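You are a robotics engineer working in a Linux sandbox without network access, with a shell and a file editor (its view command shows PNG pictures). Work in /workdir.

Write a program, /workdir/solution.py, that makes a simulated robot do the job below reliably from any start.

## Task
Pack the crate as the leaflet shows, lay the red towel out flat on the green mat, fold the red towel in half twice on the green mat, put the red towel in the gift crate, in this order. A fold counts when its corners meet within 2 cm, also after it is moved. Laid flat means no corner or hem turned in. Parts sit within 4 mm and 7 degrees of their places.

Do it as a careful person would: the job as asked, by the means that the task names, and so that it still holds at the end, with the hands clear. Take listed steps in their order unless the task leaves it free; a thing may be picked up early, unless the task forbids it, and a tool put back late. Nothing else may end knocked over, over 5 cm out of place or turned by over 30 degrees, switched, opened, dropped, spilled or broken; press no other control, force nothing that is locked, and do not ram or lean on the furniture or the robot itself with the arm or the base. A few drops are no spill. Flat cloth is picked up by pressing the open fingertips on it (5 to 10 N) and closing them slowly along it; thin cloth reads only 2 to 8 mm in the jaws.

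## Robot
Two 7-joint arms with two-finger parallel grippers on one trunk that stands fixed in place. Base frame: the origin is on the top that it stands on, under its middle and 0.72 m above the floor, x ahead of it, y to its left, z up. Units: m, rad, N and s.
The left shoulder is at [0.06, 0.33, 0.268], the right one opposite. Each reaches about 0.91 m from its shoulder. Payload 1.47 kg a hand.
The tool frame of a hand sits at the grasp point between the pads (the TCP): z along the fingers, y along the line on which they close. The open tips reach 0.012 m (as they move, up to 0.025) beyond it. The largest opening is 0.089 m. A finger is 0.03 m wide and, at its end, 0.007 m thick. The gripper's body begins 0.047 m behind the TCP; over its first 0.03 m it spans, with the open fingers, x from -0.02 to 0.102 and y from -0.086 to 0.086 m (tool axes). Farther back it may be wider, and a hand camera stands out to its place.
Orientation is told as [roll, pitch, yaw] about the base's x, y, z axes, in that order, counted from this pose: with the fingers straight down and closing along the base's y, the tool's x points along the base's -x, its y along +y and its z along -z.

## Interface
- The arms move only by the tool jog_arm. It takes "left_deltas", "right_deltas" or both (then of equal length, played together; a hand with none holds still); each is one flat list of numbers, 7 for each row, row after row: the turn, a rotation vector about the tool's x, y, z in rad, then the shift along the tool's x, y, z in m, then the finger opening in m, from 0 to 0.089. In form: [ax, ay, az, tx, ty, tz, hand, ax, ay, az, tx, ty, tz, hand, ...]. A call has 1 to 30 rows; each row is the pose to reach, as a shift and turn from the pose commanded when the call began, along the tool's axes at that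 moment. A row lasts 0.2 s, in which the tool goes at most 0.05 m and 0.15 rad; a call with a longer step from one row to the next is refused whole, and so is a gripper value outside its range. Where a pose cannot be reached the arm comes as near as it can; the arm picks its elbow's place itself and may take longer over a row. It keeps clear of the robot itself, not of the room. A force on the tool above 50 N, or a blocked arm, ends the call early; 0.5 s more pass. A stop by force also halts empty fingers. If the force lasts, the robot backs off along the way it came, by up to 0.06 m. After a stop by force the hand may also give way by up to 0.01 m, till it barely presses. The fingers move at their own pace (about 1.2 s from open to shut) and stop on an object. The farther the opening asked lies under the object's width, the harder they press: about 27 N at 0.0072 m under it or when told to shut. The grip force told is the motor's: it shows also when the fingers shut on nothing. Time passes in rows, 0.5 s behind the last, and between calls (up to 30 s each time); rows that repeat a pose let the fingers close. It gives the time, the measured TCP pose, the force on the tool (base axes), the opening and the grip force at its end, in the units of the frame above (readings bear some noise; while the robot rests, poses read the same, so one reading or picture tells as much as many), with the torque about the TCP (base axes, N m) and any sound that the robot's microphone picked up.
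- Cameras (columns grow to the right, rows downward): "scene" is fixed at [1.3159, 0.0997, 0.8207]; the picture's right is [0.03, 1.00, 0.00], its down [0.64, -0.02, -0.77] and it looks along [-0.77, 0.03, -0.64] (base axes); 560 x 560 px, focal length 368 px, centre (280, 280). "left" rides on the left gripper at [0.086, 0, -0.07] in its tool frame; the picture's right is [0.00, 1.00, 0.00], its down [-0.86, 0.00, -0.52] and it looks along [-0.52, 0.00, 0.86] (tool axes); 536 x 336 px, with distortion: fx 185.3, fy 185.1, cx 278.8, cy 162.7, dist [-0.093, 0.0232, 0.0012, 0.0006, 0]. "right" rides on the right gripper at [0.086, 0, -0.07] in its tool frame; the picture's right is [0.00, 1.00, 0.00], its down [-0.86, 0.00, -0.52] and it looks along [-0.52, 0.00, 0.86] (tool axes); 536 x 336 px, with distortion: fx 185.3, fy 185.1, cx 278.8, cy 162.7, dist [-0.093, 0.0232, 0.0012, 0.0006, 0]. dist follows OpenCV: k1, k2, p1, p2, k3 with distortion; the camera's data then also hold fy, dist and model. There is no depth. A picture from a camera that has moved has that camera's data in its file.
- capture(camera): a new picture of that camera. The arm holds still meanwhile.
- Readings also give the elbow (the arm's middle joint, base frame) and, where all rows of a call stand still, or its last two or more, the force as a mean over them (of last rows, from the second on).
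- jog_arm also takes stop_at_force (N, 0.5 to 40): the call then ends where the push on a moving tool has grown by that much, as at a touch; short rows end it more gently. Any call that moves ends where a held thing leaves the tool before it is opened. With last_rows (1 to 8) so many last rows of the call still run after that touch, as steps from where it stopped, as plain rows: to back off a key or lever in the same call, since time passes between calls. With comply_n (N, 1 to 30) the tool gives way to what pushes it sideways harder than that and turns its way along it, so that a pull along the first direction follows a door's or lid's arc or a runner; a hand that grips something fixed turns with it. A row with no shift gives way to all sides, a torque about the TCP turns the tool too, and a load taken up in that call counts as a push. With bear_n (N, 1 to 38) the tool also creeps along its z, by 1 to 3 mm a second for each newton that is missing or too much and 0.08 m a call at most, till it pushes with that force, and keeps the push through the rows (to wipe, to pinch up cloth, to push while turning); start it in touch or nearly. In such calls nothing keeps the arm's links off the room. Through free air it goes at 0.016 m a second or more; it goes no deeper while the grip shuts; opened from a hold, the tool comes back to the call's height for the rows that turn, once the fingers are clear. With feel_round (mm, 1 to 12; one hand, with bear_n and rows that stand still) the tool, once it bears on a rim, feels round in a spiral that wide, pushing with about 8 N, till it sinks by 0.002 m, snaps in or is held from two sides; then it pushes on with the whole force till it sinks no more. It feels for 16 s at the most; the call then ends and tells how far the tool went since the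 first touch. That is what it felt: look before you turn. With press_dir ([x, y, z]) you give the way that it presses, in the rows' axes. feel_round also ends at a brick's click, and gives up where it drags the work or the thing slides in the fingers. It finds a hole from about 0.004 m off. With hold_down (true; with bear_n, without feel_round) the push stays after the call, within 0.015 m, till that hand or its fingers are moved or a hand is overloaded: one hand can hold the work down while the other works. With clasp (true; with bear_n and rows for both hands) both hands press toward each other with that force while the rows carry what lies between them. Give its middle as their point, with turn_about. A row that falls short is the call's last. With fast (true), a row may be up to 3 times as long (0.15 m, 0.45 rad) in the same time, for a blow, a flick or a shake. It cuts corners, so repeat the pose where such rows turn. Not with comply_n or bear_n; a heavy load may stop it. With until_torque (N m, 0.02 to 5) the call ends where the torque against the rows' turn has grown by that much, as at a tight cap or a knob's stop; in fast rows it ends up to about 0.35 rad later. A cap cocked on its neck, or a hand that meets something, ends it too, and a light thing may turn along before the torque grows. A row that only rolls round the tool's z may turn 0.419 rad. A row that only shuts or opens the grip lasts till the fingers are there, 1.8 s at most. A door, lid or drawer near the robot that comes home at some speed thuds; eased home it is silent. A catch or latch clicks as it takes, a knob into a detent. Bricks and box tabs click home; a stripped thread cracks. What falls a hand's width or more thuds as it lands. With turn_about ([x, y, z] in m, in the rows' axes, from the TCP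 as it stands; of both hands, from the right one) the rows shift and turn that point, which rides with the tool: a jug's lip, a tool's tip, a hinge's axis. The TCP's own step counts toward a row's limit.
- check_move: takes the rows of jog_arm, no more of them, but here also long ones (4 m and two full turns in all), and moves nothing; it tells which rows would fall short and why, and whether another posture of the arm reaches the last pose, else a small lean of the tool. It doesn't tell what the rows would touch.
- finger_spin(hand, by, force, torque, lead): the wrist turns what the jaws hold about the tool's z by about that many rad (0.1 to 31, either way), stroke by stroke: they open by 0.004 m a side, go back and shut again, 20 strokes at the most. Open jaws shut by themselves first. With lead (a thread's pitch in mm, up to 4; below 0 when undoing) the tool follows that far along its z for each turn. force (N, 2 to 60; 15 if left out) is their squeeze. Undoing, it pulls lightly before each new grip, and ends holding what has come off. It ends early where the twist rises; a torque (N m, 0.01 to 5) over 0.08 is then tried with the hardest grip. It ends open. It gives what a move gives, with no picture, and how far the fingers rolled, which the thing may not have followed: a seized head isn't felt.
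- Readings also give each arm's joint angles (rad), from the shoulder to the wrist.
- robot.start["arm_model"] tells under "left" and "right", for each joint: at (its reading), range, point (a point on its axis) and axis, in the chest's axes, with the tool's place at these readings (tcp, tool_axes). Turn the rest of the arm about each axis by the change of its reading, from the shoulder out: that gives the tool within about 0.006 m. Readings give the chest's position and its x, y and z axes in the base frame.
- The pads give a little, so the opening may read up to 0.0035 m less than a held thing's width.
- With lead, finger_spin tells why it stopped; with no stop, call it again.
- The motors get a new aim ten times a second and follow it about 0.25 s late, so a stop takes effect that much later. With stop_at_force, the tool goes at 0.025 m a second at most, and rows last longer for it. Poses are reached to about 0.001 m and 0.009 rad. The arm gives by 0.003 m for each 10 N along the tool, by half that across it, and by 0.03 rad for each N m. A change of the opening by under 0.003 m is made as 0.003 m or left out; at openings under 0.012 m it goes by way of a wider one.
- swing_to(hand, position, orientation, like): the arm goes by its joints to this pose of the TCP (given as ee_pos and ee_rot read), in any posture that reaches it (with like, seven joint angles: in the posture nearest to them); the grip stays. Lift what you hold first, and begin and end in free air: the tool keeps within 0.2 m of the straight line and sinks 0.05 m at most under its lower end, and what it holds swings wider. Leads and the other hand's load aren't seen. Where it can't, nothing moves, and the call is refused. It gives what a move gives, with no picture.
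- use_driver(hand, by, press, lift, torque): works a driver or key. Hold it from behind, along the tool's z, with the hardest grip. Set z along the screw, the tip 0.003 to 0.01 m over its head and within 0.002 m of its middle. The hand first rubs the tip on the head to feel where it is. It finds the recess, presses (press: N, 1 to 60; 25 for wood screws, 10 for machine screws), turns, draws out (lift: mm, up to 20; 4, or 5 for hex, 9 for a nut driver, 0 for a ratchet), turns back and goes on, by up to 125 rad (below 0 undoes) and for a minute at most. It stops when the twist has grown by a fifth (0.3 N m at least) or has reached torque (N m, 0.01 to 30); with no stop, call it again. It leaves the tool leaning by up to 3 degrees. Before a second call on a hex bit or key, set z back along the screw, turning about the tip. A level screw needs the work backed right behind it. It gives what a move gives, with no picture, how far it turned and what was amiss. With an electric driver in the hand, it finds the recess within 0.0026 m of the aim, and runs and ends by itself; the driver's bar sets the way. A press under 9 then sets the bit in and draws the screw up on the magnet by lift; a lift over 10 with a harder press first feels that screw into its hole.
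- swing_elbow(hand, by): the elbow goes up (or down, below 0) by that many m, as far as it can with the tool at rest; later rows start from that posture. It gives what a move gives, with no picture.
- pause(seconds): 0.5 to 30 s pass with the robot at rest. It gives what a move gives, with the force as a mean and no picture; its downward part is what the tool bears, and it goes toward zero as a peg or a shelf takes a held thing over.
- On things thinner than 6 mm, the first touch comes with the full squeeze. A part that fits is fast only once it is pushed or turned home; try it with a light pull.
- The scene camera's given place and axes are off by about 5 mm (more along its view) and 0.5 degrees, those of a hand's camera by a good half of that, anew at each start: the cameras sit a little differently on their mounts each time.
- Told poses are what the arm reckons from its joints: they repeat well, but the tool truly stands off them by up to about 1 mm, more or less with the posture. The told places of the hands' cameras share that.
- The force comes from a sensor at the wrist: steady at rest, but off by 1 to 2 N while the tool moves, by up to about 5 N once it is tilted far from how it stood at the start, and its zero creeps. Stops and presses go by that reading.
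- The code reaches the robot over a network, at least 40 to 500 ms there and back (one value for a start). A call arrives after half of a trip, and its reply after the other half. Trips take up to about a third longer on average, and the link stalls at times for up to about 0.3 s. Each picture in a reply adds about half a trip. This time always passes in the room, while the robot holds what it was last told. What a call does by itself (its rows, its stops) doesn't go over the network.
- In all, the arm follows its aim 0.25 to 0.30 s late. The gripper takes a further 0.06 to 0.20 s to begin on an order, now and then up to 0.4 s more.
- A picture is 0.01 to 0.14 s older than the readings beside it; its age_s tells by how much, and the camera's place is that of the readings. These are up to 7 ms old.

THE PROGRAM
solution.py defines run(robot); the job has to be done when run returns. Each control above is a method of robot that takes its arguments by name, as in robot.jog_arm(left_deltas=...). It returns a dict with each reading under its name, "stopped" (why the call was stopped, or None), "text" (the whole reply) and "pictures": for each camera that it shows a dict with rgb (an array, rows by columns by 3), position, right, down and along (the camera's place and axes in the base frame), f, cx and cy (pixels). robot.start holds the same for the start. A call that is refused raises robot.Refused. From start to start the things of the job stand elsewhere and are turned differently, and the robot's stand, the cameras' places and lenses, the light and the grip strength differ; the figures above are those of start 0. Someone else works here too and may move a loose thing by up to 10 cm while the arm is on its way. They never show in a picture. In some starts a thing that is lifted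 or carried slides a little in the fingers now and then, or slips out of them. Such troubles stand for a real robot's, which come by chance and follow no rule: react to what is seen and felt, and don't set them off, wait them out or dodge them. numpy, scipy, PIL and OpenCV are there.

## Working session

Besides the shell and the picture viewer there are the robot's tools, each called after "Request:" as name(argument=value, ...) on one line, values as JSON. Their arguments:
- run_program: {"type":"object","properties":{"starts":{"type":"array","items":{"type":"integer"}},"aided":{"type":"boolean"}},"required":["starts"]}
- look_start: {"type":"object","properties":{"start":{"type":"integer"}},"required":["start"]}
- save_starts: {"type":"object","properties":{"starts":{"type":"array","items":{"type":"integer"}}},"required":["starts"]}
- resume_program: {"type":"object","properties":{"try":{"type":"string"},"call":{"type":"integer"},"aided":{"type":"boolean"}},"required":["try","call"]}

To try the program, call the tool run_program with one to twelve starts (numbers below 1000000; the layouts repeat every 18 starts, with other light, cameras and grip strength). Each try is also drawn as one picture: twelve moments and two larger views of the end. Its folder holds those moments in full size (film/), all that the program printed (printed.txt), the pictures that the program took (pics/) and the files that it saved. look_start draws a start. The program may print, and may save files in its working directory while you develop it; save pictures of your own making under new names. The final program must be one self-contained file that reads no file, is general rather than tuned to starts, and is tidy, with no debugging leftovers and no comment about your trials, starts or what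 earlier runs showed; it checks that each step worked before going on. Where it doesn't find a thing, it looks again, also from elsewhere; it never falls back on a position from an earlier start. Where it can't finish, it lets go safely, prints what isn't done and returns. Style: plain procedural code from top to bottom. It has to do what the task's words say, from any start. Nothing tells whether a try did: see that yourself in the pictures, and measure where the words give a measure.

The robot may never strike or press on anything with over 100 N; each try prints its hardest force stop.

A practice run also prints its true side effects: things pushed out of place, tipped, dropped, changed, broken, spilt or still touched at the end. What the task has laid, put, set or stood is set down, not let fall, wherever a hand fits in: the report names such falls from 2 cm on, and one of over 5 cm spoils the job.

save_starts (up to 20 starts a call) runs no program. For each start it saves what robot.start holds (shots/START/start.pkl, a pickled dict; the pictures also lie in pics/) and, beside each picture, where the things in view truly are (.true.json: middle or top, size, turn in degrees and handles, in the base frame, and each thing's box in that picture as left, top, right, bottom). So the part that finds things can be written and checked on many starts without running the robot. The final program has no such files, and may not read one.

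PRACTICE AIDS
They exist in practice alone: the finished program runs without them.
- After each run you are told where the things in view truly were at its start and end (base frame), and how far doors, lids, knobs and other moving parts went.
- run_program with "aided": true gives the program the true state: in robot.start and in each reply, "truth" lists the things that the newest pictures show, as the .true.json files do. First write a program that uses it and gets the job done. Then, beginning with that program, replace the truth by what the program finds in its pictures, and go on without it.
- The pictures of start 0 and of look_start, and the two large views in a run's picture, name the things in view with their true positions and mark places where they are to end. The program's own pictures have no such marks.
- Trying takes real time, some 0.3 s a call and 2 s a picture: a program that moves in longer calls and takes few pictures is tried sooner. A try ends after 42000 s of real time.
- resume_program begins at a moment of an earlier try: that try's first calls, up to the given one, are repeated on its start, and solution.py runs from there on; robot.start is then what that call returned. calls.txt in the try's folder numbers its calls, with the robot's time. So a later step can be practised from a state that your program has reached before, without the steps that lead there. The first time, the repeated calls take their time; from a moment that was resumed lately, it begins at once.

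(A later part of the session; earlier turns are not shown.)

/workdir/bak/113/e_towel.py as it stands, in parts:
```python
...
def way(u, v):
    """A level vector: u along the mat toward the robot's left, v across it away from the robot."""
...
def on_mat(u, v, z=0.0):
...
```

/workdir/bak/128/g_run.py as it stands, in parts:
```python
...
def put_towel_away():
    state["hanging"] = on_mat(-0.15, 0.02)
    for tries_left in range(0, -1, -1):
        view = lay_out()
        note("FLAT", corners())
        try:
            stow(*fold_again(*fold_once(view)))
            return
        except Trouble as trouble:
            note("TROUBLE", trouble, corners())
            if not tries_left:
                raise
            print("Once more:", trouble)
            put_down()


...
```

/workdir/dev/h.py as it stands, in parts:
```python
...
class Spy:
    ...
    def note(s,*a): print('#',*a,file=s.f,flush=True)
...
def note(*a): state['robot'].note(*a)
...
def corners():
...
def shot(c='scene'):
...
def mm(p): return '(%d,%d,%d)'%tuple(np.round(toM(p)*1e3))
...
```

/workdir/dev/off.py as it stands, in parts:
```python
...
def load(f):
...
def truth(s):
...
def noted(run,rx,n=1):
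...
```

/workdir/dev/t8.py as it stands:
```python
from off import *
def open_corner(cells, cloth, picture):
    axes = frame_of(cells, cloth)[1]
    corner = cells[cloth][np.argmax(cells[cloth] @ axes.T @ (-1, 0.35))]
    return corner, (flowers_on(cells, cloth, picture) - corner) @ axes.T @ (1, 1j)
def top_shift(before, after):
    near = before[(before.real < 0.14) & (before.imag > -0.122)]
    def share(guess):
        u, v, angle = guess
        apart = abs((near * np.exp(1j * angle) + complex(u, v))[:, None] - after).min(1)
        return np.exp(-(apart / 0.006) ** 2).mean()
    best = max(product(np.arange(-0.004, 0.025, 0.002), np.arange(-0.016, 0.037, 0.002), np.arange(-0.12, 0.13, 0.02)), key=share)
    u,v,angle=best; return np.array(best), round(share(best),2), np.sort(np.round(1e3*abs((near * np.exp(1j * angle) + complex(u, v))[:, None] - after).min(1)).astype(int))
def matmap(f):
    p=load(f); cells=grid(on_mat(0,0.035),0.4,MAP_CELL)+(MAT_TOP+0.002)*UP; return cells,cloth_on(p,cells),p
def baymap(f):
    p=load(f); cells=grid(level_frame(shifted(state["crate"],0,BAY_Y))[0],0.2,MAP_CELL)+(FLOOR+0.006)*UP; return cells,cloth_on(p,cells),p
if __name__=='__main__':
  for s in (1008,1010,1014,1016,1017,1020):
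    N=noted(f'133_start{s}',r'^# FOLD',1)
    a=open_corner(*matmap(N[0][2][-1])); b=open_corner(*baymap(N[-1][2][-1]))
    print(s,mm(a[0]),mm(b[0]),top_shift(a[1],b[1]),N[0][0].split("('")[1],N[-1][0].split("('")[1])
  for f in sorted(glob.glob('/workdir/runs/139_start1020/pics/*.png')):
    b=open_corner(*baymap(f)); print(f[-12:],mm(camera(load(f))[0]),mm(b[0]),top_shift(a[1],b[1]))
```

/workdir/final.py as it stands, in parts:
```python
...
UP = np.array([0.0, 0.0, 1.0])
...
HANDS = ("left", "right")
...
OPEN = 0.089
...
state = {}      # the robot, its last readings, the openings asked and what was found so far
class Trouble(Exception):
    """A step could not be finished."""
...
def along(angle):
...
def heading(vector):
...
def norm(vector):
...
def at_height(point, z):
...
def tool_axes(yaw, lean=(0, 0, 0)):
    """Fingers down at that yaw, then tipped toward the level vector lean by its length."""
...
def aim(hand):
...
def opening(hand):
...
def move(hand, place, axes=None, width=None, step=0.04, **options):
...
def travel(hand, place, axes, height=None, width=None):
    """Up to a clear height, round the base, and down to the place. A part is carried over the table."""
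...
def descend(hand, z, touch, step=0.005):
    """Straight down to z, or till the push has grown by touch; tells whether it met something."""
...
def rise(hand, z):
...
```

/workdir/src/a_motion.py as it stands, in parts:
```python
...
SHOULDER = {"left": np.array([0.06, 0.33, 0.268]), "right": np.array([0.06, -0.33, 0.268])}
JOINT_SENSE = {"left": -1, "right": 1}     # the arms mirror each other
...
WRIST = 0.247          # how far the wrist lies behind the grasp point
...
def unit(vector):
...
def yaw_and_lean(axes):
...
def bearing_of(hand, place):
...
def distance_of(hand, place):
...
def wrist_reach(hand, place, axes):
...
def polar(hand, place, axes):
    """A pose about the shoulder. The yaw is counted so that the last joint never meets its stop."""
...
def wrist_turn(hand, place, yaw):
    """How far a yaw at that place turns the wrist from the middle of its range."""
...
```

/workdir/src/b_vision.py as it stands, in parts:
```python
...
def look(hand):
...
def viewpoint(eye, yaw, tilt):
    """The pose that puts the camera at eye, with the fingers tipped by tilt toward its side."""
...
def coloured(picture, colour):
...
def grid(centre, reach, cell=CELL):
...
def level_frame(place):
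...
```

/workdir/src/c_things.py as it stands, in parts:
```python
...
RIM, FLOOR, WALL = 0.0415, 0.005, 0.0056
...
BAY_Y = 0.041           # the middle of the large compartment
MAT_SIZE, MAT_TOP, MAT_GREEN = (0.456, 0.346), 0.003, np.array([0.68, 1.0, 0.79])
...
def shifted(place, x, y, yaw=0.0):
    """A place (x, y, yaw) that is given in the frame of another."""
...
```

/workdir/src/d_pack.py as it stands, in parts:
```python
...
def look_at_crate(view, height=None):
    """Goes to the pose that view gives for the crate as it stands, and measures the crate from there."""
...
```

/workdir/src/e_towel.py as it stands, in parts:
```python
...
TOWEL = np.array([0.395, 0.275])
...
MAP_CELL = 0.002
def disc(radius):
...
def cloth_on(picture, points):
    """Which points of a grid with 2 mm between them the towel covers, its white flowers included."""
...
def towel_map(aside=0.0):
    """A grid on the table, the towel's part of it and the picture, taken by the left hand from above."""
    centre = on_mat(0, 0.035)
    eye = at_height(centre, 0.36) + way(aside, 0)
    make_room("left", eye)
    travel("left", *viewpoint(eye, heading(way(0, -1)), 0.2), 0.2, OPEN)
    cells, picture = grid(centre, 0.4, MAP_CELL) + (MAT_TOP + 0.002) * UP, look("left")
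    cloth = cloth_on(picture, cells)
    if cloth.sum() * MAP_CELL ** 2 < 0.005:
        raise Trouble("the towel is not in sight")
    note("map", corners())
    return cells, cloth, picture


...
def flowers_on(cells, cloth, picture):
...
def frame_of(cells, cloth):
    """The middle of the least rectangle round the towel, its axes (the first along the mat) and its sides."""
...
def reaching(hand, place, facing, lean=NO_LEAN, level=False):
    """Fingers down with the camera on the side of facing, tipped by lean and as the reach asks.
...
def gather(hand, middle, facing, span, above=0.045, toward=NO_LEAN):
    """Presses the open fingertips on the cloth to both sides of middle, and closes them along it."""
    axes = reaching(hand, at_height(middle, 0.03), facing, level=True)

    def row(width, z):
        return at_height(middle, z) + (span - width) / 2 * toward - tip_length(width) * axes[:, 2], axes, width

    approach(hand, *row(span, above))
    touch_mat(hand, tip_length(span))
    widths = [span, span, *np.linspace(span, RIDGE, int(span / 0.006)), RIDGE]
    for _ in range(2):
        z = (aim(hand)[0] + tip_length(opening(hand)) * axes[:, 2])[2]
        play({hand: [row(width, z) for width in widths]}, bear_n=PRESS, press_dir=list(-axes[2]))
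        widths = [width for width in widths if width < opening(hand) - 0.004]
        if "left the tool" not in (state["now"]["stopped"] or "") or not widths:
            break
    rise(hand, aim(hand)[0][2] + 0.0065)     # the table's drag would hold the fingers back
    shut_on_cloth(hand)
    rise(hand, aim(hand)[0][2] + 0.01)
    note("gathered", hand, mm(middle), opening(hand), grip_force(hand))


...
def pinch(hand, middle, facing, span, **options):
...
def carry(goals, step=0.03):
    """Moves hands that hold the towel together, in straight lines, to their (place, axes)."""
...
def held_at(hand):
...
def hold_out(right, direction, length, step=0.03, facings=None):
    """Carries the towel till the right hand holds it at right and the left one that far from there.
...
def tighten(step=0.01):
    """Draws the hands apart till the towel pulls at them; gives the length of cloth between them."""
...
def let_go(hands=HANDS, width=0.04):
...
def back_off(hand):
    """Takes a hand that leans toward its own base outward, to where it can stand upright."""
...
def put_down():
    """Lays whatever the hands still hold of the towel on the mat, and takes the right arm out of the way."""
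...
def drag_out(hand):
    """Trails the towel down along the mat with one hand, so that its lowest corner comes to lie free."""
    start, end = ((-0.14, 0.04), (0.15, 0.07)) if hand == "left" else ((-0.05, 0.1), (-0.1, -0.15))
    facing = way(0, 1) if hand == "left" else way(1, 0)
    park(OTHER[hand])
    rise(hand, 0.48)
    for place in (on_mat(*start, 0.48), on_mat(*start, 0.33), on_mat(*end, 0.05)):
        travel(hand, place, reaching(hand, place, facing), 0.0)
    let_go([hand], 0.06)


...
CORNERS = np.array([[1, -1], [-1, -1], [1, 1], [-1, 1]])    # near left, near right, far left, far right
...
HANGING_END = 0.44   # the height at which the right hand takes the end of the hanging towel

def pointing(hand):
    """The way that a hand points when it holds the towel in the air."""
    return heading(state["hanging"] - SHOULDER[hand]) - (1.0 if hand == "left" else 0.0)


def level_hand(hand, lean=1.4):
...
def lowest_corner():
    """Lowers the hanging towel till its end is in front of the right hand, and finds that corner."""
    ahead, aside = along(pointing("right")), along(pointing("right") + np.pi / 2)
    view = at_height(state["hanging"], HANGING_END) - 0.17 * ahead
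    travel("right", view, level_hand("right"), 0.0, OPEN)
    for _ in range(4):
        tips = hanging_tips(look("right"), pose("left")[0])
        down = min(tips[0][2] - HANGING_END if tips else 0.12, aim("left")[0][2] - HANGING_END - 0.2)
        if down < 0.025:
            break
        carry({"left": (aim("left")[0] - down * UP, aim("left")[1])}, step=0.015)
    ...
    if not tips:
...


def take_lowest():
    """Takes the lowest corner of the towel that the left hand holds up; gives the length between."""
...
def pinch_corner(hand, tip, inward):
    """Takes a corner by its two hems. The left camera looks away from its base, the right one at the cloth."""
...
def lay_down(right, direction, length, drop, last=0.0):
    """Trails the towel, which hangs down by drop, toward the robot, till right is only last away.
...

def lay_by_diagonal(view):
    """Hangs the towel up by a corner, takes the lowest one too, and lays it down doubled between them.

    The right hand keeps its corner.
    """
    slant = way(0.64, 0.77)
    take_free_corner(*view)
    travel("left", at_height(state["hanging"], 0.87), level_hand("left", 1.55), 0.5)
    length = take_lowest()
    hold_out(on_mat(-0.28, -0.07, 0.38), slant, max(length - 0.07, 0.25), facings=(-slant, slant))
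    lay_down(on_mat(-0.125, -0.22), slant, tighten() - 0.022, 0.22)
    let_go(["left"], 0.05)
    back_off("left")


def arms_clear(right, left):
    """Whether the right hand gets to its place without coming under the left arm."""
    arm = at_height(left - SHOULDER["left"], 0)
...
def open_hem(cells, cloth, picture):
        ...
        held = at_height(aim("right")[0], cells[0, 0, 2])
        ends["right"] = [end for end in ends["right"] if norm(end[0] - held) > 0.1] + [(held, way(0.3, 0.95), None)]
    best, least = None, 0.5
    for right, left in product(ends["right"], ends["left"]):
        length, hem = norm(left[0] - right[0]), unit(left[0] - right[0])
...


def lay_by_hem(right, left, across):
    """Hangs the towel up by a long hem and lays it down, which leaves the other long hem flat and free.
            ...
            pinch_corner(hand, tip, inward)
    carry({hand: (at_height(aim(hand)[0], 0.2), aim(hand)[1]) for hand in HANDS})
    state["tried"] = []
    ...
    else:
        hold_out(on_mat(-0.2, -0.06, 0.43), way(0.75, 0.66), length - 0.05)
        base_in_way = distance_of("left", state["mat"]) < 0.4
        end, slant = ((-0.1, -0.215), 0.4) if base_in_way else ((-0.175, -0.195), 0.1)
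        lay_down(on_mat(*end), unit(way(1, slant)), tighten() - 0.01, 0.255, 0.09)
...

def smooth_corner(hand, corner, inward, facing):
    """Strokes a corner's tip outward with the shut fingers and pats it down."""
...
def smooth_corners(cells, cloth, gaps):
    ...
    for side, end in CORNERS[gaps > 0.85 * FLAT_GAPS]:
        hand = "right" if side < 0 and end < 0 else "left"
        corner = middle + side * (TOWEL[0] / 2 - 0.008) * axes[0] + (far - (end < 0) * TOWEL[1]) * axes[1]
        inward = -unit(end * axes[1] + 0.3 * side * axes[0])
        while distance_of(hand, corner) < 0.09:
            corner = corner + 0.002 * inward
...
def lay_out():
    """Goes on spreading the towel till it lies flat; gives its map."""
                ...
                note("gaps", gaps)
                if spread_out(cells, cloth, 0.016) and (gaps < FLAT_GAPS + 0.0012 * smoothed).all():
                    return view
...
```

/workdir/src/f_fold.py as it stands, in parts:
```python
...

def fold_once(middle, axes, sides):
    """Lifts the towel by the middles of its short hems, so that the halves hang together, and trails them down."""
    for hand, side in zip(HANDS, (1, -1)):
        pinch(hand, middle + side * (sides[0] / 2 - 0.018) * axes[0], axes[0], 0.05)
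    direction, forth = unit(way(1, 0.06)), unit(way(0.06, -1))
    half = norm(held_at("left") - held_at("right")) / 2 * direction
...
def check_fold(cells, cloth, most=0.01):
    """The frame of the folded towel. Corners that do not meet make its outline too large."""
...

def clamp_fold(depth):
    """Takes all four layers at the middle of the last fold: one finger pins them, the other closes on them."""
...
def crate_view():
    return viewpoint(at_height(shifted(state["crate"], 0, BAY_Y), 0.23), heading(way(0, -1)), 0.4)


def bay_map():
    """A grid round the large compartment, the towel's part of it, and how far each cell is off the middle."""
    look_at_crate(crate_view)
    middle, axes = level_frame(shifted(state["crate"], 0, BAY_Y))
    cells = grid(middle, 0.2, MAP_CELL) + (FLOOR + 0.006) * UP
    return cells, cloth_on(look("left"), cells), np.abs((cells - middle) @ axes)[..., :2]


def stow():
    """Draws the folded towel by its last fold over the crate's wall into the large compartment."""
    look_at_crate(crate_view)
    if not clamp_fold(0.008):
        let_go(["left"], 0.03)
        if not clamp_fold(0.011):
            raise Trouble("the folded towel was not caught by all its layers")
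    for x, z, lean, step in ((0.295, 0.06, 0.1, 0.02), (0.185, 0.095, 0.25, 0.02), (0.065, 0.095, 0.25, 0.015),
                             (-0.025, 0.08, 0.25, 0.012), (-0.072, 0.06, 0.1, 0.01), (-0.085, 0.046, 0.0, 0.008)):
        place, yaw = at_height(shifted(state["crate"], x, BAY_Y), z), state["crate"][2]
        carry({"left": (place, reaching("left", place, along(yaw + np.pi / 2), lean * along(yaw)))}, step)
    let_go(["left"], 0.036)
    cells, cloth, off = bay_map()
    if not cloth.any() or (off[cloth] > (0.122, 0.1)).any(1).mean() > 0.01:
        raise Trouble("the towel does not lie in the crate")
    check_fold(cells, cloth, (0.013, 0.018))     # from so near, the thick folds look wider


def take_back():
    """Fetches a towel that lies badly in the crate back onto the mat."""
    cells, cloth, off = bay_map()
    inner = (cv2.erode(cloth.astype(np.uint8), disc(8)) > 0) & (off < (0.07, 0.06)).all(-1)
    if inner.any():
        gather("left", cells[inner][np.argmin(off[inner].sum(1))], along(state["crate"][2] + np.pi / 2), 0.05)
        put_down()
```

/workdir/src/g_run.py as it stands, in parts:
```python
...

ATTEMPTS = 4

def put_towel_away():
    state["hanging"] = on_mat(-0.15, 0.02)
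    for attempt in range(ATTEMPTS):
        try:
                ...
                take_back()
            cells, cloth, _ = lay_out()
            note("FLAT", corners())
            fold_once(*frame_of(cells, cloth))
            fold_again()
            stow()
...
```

View /workdir/viz/a.png

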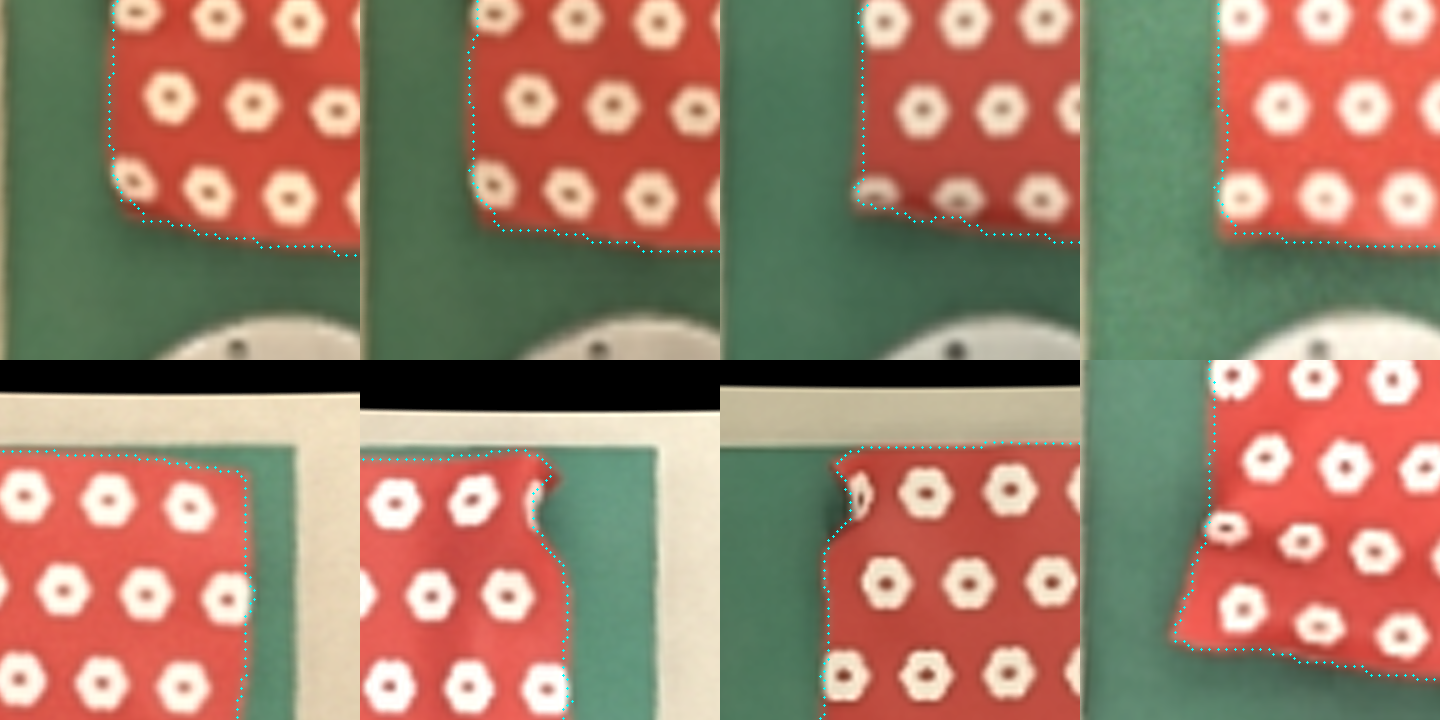

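```bash
cd /workdir; python - <<'E'
import sys; sys.path.insert(0,'dev'); from ed import F
with F('e_towel.py') as f:
    f.rep("0.0012 * smoothed","0.0016 * smoothed")
with F('f_fold.py') as f:
    f.rep('''def fold_once(middle, axes, sides):
    """Lifts the towel by the middles of its short hems, so that the halves hang together, and trails them down."""
    for hand, side in zip(HANDS, (1, -1)):
        pinch(hand, middle + side * (sides[0] / 2 - 0.018) * axes[0], axes[0], 0.05)
''','''def fold_once(cells, cloth, picture):
    """Lifts the towel by the ends of its middle row, so that the halves hang together, and trails them down."""
    middle, axes, sides = frame_of(cells, cloth)
    flowers = (flowers_on(cells, cloth, picture) - middle) @ axes.T
    for hand, side in zip(HANDS, (1, -1)):
        end = np.array([side * (sides[0] / 2 - 0.018), 0.0])
        row = flowers[(abs(flowers - end) < (0.06, 0.013)).all(1), 1]
        end[1] = row.mean() if len(row) else 0.0
        pinch(hand, middle + end @ axes, axes[0], 0.05)
''')
    f.sub('clamp_fold','''
def open_corner(cells, cloth, picture):
    """The folded towel's outermost corner, and where the flowers lie from it along the towel's axes."""
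    axes = frame_of(cells, cloth)[1]
    corner = cells[cloth][np.argmax(cells[cloth] @ axes.T @ (-1, 0.35))]
    return corner, (flowers_on(cells, cloth, picture) - corner) @ axes.T


def top_slide(before, after):
    """How far the top layer's flowers have slid from the outermost corner, and how well they then match."""
    before, after = before[(abs(before) < (0.14, 0.122)).all(1)] @ (1, 1j), after @ (1, 1j)

    def match(guess):
        moved = before * np.exp(1j * guess[2]) + complex(*guess[:2])
        return np.exp(-(abs(moved[:, None] - after).min(1, initial=1.0) / 0.006) ** 2).mean()

    best = max(product(np.arange(-0.008, 0.025, 0.002), np.arange(-0.016, 0.037, 0.002),
                       np.arange(-0.12, 0.13, 0.02)), key=lambda guess: match(guess) - 0.5 * norm(guess[:2]))
    return np.array(best[:2]), match(best)


def clamp_fold():
    """Takes all four layers at the middle of the last fold: one finger pins them, the other turns the fold up.

    Gives the flowers as they lay before.
    """
    flowers = None
    for number, bite in enumerate((0.02, 0.017, 0.023, 0.015, 0.02, 0.026, 0.034)):
        view = towel_map(-0.1)
        middle, (out, far), sides = check_fold(*view[:2])
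        flowers = open_corner(*view)[1] if flowers is None else flowers
        edge = middle + sides[0] / 2 * out
        travel("left", *viewpoint(at_height(edge, 0.2) + 0.05 * far, heading(-far), 0.1), 0.1, OPEN)
        cells = grid(edge, 0.1, MAP_CELL) + (MAT_TOP + 0.006) * UP
        band = (np.abs((cells - edge) @ np.c_[out, far]) < (0.016, 0.025)).all(-1)
        edge = edge + (cloth_on(look("left"), cells)[band].mean() - 0.5) * 0.032 * out
        note("edge", mm(edge), bite)
        gather("left", edge + (0.004 - bite / 2) * out, far, bite + 0.008, toward=-out)
        if 0.0035 < opening("left") < 0.0065 or (number > 3 and opening("left") > 0.0028):
            return flowers
        let_go(["left"], 0.03)
    raise Trouble("the folded towel was not caught by all its layers")
''')
    f.sub('bay_map','''
def bay_map():
    """A grid round the large compartment, the towel's part of it and the picture."""
    state["asked"]["left"] = OPEN
    look_at_crate(crate_view)
    cells, picture = grid(shifted(state["crate"], 0, BAY_Y), 0.2, MAP_CELL) + (FLOOR + 0.006) * UP, look("left")
    picture["free"] &= ~coloured(picture, "wood")
    return cells, cloth_on(picture, cells), picture


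def in_bay(cells, reach):
    """Which cells lie within that reach, along and across, of the large compartment's middle."""
    middle, axes = level_frame(shifted(state["crate"], 0, BAY_Y))
    return (np.abs((cells - middle) @ axes)[..., :2] < reach).all(-1)
''')
    f.sub('stow','''
def stow():
    """Draws the folded towel by its last fold over the crate's wall into the large compartment."""
    look_at_crate(crate_view)
    flowers = clamp_fold()
    for x, z, lean, step in ((0.295, 0.06, 0.1, 0.015), (0.185, 0.095, 0.25, 0.02), (0.065, 0.095, 0.25, 0.015),
                             (-0.025, 0.08, 0.25, 0.012), (-0.072, 0.06, 0.1, 0.01), (-0.089, 0.046, 0.0, 0.008)):
        place, yaw = at_height(shifted(state["crate"], x, BAY_Y), z), state["crate"][2]
        carry({"left": (place, reaching("left", place, along(yaw + np.pi / 2), lean * along(yaw)))}, step)
        shot(x)
    let_go(["left"], 0.036)
    square_up(flowers)


def square_up(flowers):
    """Checks the towel in the crate. A top layer that has slid is drawn back with the fingertips."""
    for draws_left in (2, 1, 0):
        view = cells, cloth, _ = bay_map()
        if not cloth.any() or in_bay(cells[cloth], (0.122, 0.1)).mean() < 0.99:
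            raise Trouble("the towel does not lie in the crate")
        axes = check_fold(cells, cloth, (0.013, 0.016))[1]      # from so near, the thick folds look wider
        corner, flowers_now = open_corner(*view)
        slide, match = top_slide(flowers, flowers_now)
        note("slide", mm(corner), slide, round(match, 2))
        if match > 0.75 and norm(slide) < (0.0085 if draws_left else 0.012):
            return
        if match < 0.75 or not draws_left:
            raise Trouble("the corners of the towel no longer meet")
        travel("left", at_height(corner + (slide + (0.055, -0.05)) @ axes, 0.06), tool_axes(heading(-axes[1])), 0.1, 0.0)
        descend("left", 0.028, 1.0, step=0.001)
        move("left", aim("left")[0] - slide @ axes, step=0.003)
        rise("left", 0.1)
''')
    f.sub('take_back','''
def take_back():
    """Fetches a towel that lies badly in the crate back onto the mat."""
    cells, cloth, _ = bay_map()
    inner = cells[(cv2.erode(cloth.astype(np.uint8), disc(8)) > 0) & in_bay(cells, (0.07, 0.06))]
    if len(inner):
        gather("left", min(inner, key=lambda cell: norm(cell - inner.mean(0))), along(state["crate"][2] + np.pi / 2), 0.05)
        put_down()
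''')
with F('g_run.py') as f:
    f.rep('''            cells, cloth, _ = lay_out()
            note("FLAT", corners())
            fold_once(*frame_of(cells, cloth))
''','''            view = lay_out()
            note("FLAT", corners())
            fold_once(*view)
''')
    f.rep("ATTEMPTS = 4","ATTEMPTS = 6")
E
sed -n 84,89p src/b_vision.py; sed -n 100,120p src/d_pack.py; grep -n "shot" src/*.py build.py dev/h.py | cut -c1-200; grep -n "FLOOR\b.*=\|MAT_TOP =\|RIM =\|BAY_Y =" src/c_things.py
```

```text
def grid(centre, reach, cell=CELL):
    steps = np.arange(-reach, reach + cell / 2, cell)
    return np.stack([*np.meshgrid(centre[0] + steps, centre[1] + steps, indexing="ij"),
                     np.zeros((len(steps), len(steps)))], -1)


def follow_crate():
    """Measures the crate from where the left hand is; if it has been moved, finds it again from above."""
    picture = look("left")
    place, share = fit([picture], crate_outline(), "wood", state["crate"], (7, 5, 3, 2, 1.5))
    note("crate", place * 1e3, round(share, 2))
    if share > 0.5:
        state["crate"] = place
        return picture
    measure_crate(find("crate", spot_crate, [], bearing=bearing_of("left", state["crate"])))
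    return None


def look_at_crate(view, height=None):
    """Goes to the pose that view gives for the crate as it stands, and measures the crate from there."""
    for _ in range(3):
        travel("left", *view(), height)
        if follow_crate():
            return
    raise Trouble("the crate was lost from sight")


src/f_fold.py:122:        shot(x)
build.py:8:        return isinstance(v,ast.Call) and getattr(v.func,'id','') in ('note','shot')
dev/h.py:30:    mod=pickle.load(open('/workdir/shots/0/start.pkl','rb'))['arm_model']
dev/h.py:45:def shot(c='scene'):
dev/h.py:61:    move(hand,b+off,step=0.01); move(hand,b+off-0.04*axes[:,2]); shot(hand)
4:RIM, FLOOR, WALL = 0.0415, 0.005, 0.0056
9:BAY_Y = 0.041           # the middle of the large compartment
```

```bash
cd /workdir; python - <<'E'
import sys; sys.path.insert(0,'dev'); from ed import F
with F('f_fold.py') as f:
    f.rep("shot(x)",'note("SEE", x, look("left") and rel(), opening("left"))')
    f.rep('''    return viewpoint(at_height(shifted(state["crate"], 0, BAY_Y), 0.23), heading(way(0, -1)), 0.4)''','''    return drawn_in("left", *viewpoint(at_height(shifted(state["crate"], 0, BAY_Y), 0.23), heading(way(0, -1)), 0.4))''')
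with F('a_motion.py') as f:
    f.sub('raised','''
def drawn_in(hand, place, axes, most=0.7):
    """A pose, drawn toward the base if the arm would else be stretched."""
    while wrist_reach(hand, place, axes) > most and distance_of(hand, place) > 0.3:
        place = place - 0.01 * along(bearing_of(hand, place))
    return place, axes


def raised(hand, place, axes, height):
    return drawn_in(hand, at_height(place, max(height, place[2])), axes, max(0.66, wrist_reach(hand, place, axes)))
''')
with F('e_towel.py') as f:
    f.rep('int(span / 0.006))','max(int(span / 0.006), 6))')
    f.rep('''*viewpoint(eye, heading(way(0, -1)), 0.2), 0.2, OPEN)''','''*drawn_in("left", *viewpoint(eye, heading(way(0, -1)), 0.2)), 0.2, OPEN)''')
    f.sub('pointing','''
def base_in_way():
    """Whether the left arm's base stands right by the mat; else the mat's far side is hard to reach."""
    return distance_of("left", state["mat"]) < 0.45


def hanging_place(z):
    return on_mat(-0.15, 0.02, z) if base_in_way() else on_mat(0.08, -0.1, z)


def pointing(hand):
    """The way that a hand points when it holds the towel in the air."""
    return bearing_of(hand, hanging_place(0)) - (hand == "left") * (1.0 if base_in_way() else 0.35)
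''')
    f.rep('at_height(state["hanging"], HANGING_END)','hanging_place(HANGING_END)')
    f.sub('lay_by_diagonal','''
def lay_by_diagonal(view):
    """Hangs the towel up by a corner, takes the lowest one too, and lays it down doubled between them.

    The right hand keeps its corner.
    """
    start, end, slant = (-0.22, -0.1), (-0.235, -0.175), way(1, 0)
    if base_in_way():
        start, end, slant = (-0.28, -0.07), (-0.125, -0.22), way(0.64, 0.77)
    take_free_corner(*view)
    travel("left", hanging_place(0.87), level_hand("left", 1.55), 0.5)
    length = take_lowest()
    hold_out(on_mat(*start, 0.38), slant, max(length - 0.07, 0.25), facings=(-slant, slant))
    lay_down(on_mat(*end), slant, tighten() - 0.022, 0.22)
    let_go(["left"], 0.05)
    back_off("left")
''')
    f.rep('''        ends["right"] = [end for end in ends["right"] if norm(end[0] - held) > 0.1] + [(held, way(0.3, 0.95), None)]
''','''        ends["right"] = [end for end in ends["right"] if norm(end[0] - held) > 0.1]
        ends["right"].append((held, unit(cells[cloth].mean(0) - held), None))
''')
    f.rep('''        base_in_way = distance_of("left", state["mat"]) < 0.4
''','')
    f.rep("if base_in_way else","if base_in_way() else")
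    f.rep('''        hand = "right" if side < 0 and end < 0 else "left"
        corner = middle + side * (TOWEL[0] / 2 - 0.008) * axes[0] + (far - (end < 0) * TOWEL[1]) * axes[1]
''','''        corner = middle + side * (TOWEL[0] / 2 - 0.008) * axes[0] + (far - (end < 0) * TOWEL[1]) * axes[1]
        hand = "right" if side < 0 and (end < 0 or not base_in_way()) else "left"
''')
with F('g_run.py') as f:
    f.rep('''    state["hanging"] = on_mat(-0.15, 0.02)
''','')
E
sed -n 39,44p src/b_vision.py; cat > dev/dry.py <<'E'
from off import *
import dev.h as H
run=sys.argv[1]; noted(run,'xxx')
for t,L in truth(int(run[-4:])).items():
    if 'leaf' in t or 'rack' in t or 'towel' in t: print(t,[mm(p) for p in L])
G=lay_out.__globals__
state.update(aim={h:(SHOULDER[h]+[0.4,0,0.05],tool_axes(np.pi)) for h in HANDS},asked={h:0 for h in HANDS},places={},tried=[],now={'stopped':None})
def j(h): state['now'][h+'_joint angles']=[0]*6+[JOINT_SENSE[h]*(np.pi-polar(h,*aim(h))[3])]
for h in HANDS: j(h)
import inspect
def play(paths,**o):
    who=[f.function for f in inspect.stack()[1:-1]][::-1]
    for h,rows in paths.items():
        r=[wrist_reach(h,*x[:2]) for x in rows]; w=[wrist_turn(h,x[0]-WRIST*x[1][:,2],yaw_and_lean(x[1])[0]) for x in rows]
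        state['aim'][h]=rows[-1][:2]; j(h)
        if max(r)>0.695 or min(r)<0.2 or max(w)>2.6: print(' ',who,h,mm(rows[-1][0]),'reach %.3f..%.3f turn %.2f lean %.2f'%(min(r),max(r),max(w),norm(yaw_and_lean(rows[-1][1])[1])))
def low():
    state['aim']['right']=hanging_place(0.44),level_hand('right'); return 0.45
G.update(play=play,raise_elbow=lambda h:0,mend_posture=lambda h:0,holds_cloth=lambda h:True,opening=lambda h:0.004,grip_force=lambda h:25,note=lambda *a:0,corners=lambda:0,pose=aim,take_lowest=low,
  take_free_corner=lambda *a:pinch_corner('left',on_mat(0.1,0),way(-1,0)),tighten=lambda *a:norm(held_at('left')-held_at('right'))+0.05,look=lambda h:0,rel=lambda:0,clamp_fold=lambda:gather('left',on_mat(-0.03,0.02),way(0,1),0.028),square_up=lambda f:0,follow_crate=lambda:1)
state['robot'].pause=lambda **k:state['now']
def T(n,f):
    print(n)
    try: f()
    except Trouble as e: print('  TROUBLE',e,[(x.name,x.lineno) for x in traceback.extract_tb(e.__traceback__)][2:])
import traceback
for a in (0,0.12,0.16,-0.16,-0.1):
    p=viewpoint(on_mat(a,0.035,0.36),heading(way(0,-1)),0.2); print(a,round(wrist_reach('left',*p),3),mm(p[0]),mm(drawn_in('left',*p)[0]))
p=viewpoint(at_height(shifted(state["crate"], 0, BAY_Y), 0.23), heading(way(0, -1)), 0.4); print(wrist_reach('left',*p),mm(p[0]),mm(crate_view()[0]))
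T('diag',lambda:lay_by_diagonal(()))
d=lambda a:way(np.cos(np.radians(a)),np.sin(np.radians(a)))
if not base_in_way():
  T('hem1',lambda:lay_by_hem((on_mat(-0.235,-0.175),d(22),None),(on_mat(0.08,0.05),d(260),0.1),d(-55)))
  T('hem2',lambda:lay_by_hem((on_mat(-0.115,0.05),d(280),0.1),(on_mat(0.2,-0.17),d(160),0.2),d(235)))
  T('flat',lambda:lay_by_hem((on_mat(-0.21,0.03),d(-40),0.1),(on_mat(0.18,0.07),d(230),0.1),d(275)))
for side,end in CORNERS:
    h="right" if side < 0 and (end < 0 or not base_in_way()) else "left"
    T('smooth',lambda:(smooth_corner(h,on_mat(side*0.19-0.01,0.035+end*0.137),-unit(way(0.3*side,end)),way(0,1)),back_off(h)))
G.update(frame_of=lambda *a:(on_mat(-0.01,0.035),np.array([way(1,0),way(0,1)]),TOWEL),flowers_on=lambda *a:np.zeros((1,3)))
T('once',lambda:fold_once(0,0,0)); T('again',fold_again); T('stow',stow)
T('dragL',lambda:drag_out('left')); T('dragR',lambda:drag_out('right'))
state['aim']={h:(p,reaching(h,p,f)) for h,p,f in (('left',on_mat(0.1,0,0.2),d(180)),('right',on_mat(-0.2,0,0.2),d(0)))}; T('put',put_down)
E
cd dev; python dry.py 133_start1015; echo =======; python dry.py 133_start1008
```

```text
def viewpoint(eye, yaw, tilt):
    """The pose that puts the camera at eye, with the fingers tipped by tilt toward its side."""
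    axes = tool_axes(yaw, -tilt * along(yaw))
    return eye - axes @ CAMERA_AT, axes


red towel ['(23,-17,24)']
gift crate leaflet ['(-382,-233,133)']
0 0.64 (0,-35,274) (0,-35,274)
0.12 0.598 (120,-35,274) (120,-35,274)
0.16 0.589 (160,-35,274) (160,-35,274)
-0.16 0.722 (-160,-35,274) (-142,-59,274)
-0.1 0.688 (-100,-35,274) (-100,-35,274)
0.5421554164890787 (383,13,129) (383,13,129)
diag
hem1
hem2
  ['T', '<lambda>', 'lay_by_hem', 'pinch_corner', 'pinch', 'gather', 'approach', 'travel'] right (-112,32,84) reach 0.631..0.698 turn 2.56 lean 0.00
  ['T', '<lambda>', 'lay_by_hem', 'pinch_corner', 'pinch', 'gather', 'touch_mat', 'descend', 'move'] right (-112,32,29) reach 0.695..0.697 turn 2.56 lean 0.00
  ['T', '<lambda>', 'lay_by_hem', 'carry'] right (-112,32,197) reach 0.695..0.717 turn 2.56 lean 0.00
  ['T', '<lambda>', 'lay_by_hem', 'hold_out', 'carry'] right (-202,-65,429) reach 0.651..0.709 turn 2.47 lean 0.25
flat
smooth
smooth
smooth
smooth
once
again
stow
  ['T', 'stow', '<lambda>', 'gather', 'approach', 'travel'] left (-30,20,67) reach 0.556..0.697 turn 0.45 lean 0.00
  ['T', 'stow', '<lambda>', 'gather', 'touch_mat', 'descend', 'move'] left (-30,20,37) reach 0.695..0.696 turn 0.45 lean 0.00
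  ['T', 'stow', '<lambda>', 'gather', 'touch_mat', 'descend', 'move'] left (-30,20,14) reach 0.695..0.695 turn 0.45 lean 0.00
  ['T', 'stow', '<lambda>', 'gather', 'rise', 'move'] left (-30,20,30) reach 0.695..0.695 turn 0.45 lean 0.00
dragL
  ['T', '<lambda>', 'drag_out', 'rise', 'move'] left (468,52,477) reach 0.649..0.782 turn 0.29 lean 0.20
  ['T', '<lambda>', 'drag_out', 'travel'] left (-140,40,480) reach 0.658..0.776 turn 0.57 lean 1.00
dragR
put
=======
red towel ['(-27,38,26)']
gift crate leaflet ['(-427,-296,130)']
0 0.305 (0,-35,274) (0,-35,274)
0.12 0.273 (120,-35,274) (120,-35,274)
0.16 0.274 (160,-35,274) (160,-35,274)
-0.16 0.402 (-160,-35,274) (-160,-35,274)
-0.1 0.36 (-100,-35,274) (-100,-35,274)
0.284087573680485 (382,15,129) (382,15,129)
diag
smooth
smooth
  ['T', '<lambda>', 'smooth_corner', 'approach', 'travel'] right (-163,23,85) reach 0.485..0.703 turn 0.25 lean 0.00
  ['T', '<lambda>', 'smooth_corner', 'move'] right (-168,3,30) reach 0.680..0.697 turn 0.24 lean 0.00
smooth
smooth
once
  ['T', '<lambda>', 'fold_once', 'pinch', 'gather', 'approach', 'travel'] right (-189,35,65) reach 0.586..0.707 turn 1.37 lean 0.00
  ['T', '<lambda>', 'fold_once', 'pinch', 'gather', 'touch_mat', 'descend', 'move'] right (-189,35,35) reach 0.706..0.707 turn 1.37 lean 0.00
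  ['T', '<lambda>', 'fold_once', 'pinch', 'gather', 'touch_mat', 'descend', 'move'] right (-189,35,12) reach 0.706..0.706 turn 1.37 lean 0.00
  ['T', '<lambda>', 'fold_once', 'pinch', 'gather'] right (-189,35,12) reach 0.706..0.706 turn 1.37 lean 0.00
  ['T', '<lambda>', 'fold_once', 'pinch', 'gather', 'rise', 'move'] right (-189,35,18) reach 0.706..0.706 turn 1.37 lean 0.00
  ['T', '<lambda>', 'fold_once', 'pinch', 'gather', 'shut_on_cloth', 'set_fingers'] right (-189,35,18) reach 0.706..0.706 turn 1.37 lean 0.00
  ['T', '<lambda>', 'fold_once', 'pinch', 'gather', 'rise', 'move'] right (-189,35,28) reach 0.706..0.706 turn 1.37 lean 0.00
again
stow
dragL
dragR
put
```

```bash
cd /workdir; python - <<'E'
import sys; sys.path.insert(0,'dev'); from ed import F
with F('e_towel.py') as f:
    f.rep('''    rise(hand, 0.48)
''','''    move(hand, *raised(hand, *aim(hand), 0.48))
''')
    f.rep("carry({hand: (at_height(aim(hand)[0], 0.2), aim(hand)[1]) for hand in HANDS})","carry({hand: raised(hand, *aim(hand), 0.2) for hand in HANDS})")
with F('f_fold.py') as f:
    f.rep('''        travel("left", at_height(corner + (slide + (0.055, -0.05)) @ axes, 0.06), tool_axes(heading(-axes[1])), 0.1, 0.0)
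''','''        spot = corner + (slide + (0.055, -0.05)) @ axes
        travel("left", at_height(spot, 0.06), tool_axes(heading(-axes[1])), 0.1, 0.0)
''')
    f.rep('''        gather("left", min(inner, key=lambda cell: norm(cell - inner.mean(0))), along(state["crate"][2] + np.pi / 2), 0.05)
''','''        middle = inner[np.argmin(np.linalg.norm(inner - inner.mean(0), axis=1))]
        gather("left", middle, along(state["crate"][2] + np.pi / 2), 0.05)
''')
E
python build.py; python dev/lint.py final.py | grep -v shadows; cd dev; cat > t13.py <<'E'
from off import *
from t8 import matmap
G=lay_out.__globals__
for s in (1008,1010,1014,1016,1017,1020):
    N=noted(f'133_start{s}',r'^# FOLD',1); state['asked']={}
    G.update(look_at_crate=lambda v:0,look=lambda h:load(N[-1][2][-1]),rel=lambda:'',note=lambda *a:print(*a,end=' '))
    a=open_corner(*matmap(N[0][2][-1])); v=bay_map(); b=open_corner(*v); check_fold(*v[:2],1)
    print(s,mm(b[0]),top_slide(a[1],b[1]),in_bay(v[0][v[1]],(0.122,0.1)).mean(),N[-1][0].split("('")[1])
E
python t13.py; cd ..; python verbose.py 50
```

```text
2142 lines
DUPLICATES set()
undefined set()
unused {'run', '_'}
long []
FOLD (389,64,0) [0.0037 0.001 ] 0.967 [0.1419 0.1345 0.001  0.008 ]  1008 (287,122,8) (array([0.02, 0.01]), np.float64(0.9166525638367371)) 1.0 (286,124,3) (1,1,4) (-1,-2,7) (23,8,15)', 27, 0.03)
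FOLD (385,62,0) [ 0.0012 -0.0019] 0.979 [0.1404 0.1353 0.0031 0.0065]  1010 (282,119,8) (array([0.014, 0.006]), np.float64(0.913644470005428)) 1.0 (284,122,3) (-1,-1,6) (-1,-2,9) (18,5,16)', 22, 0.029)
FOLD (387,62,0) [0.0014 0.0008] 0.975 [0.14   0.1361 0.0016 0.0061]  1014 (284,122,8) (array([0.014, 0.006]), np.float64(0.9348865835194795)) 1.0 (284,117,3) (-1,-6,9) (2,5,14) (17,11,14)', 25, 0.026)
FOLD (393,68,0) [0.0059 0.0062] 0.976 [0.1371 0.1307 0.0031 0.0146]  1016 (292,127,8) (array([0.024, 0.018]), np.float64(0.7902267639468279)) 1.0 (292,129,3) (-1,0,7) (11,2,9) (29,19,11)', 36, 0.041)
FOLD (391,68,0) [-0.0018 -0.0034] 0.984 [0.1386 0.1445 0.004  0.007 ]  1017 (295,128,8) (array([0.024, 0.   ]), np.float64(0.8774777693900921)) 1.0 (295,132,3) (-3,0,5) (-2,-9,8) (63,-1,15)', 67, 0.039)
FOLD (388,65,0) [0.0022 0.0039] 0.975 [0.1363 0.131  0.002  0.017 ]  1020 (286,111,8) (array([0.022, 0.026]), np.float64(0.9502980813321162)) 1.0 (288,123,3) (0,-4,7) (-3,-11,7) (20,16,8)', 35, 0.025)
```

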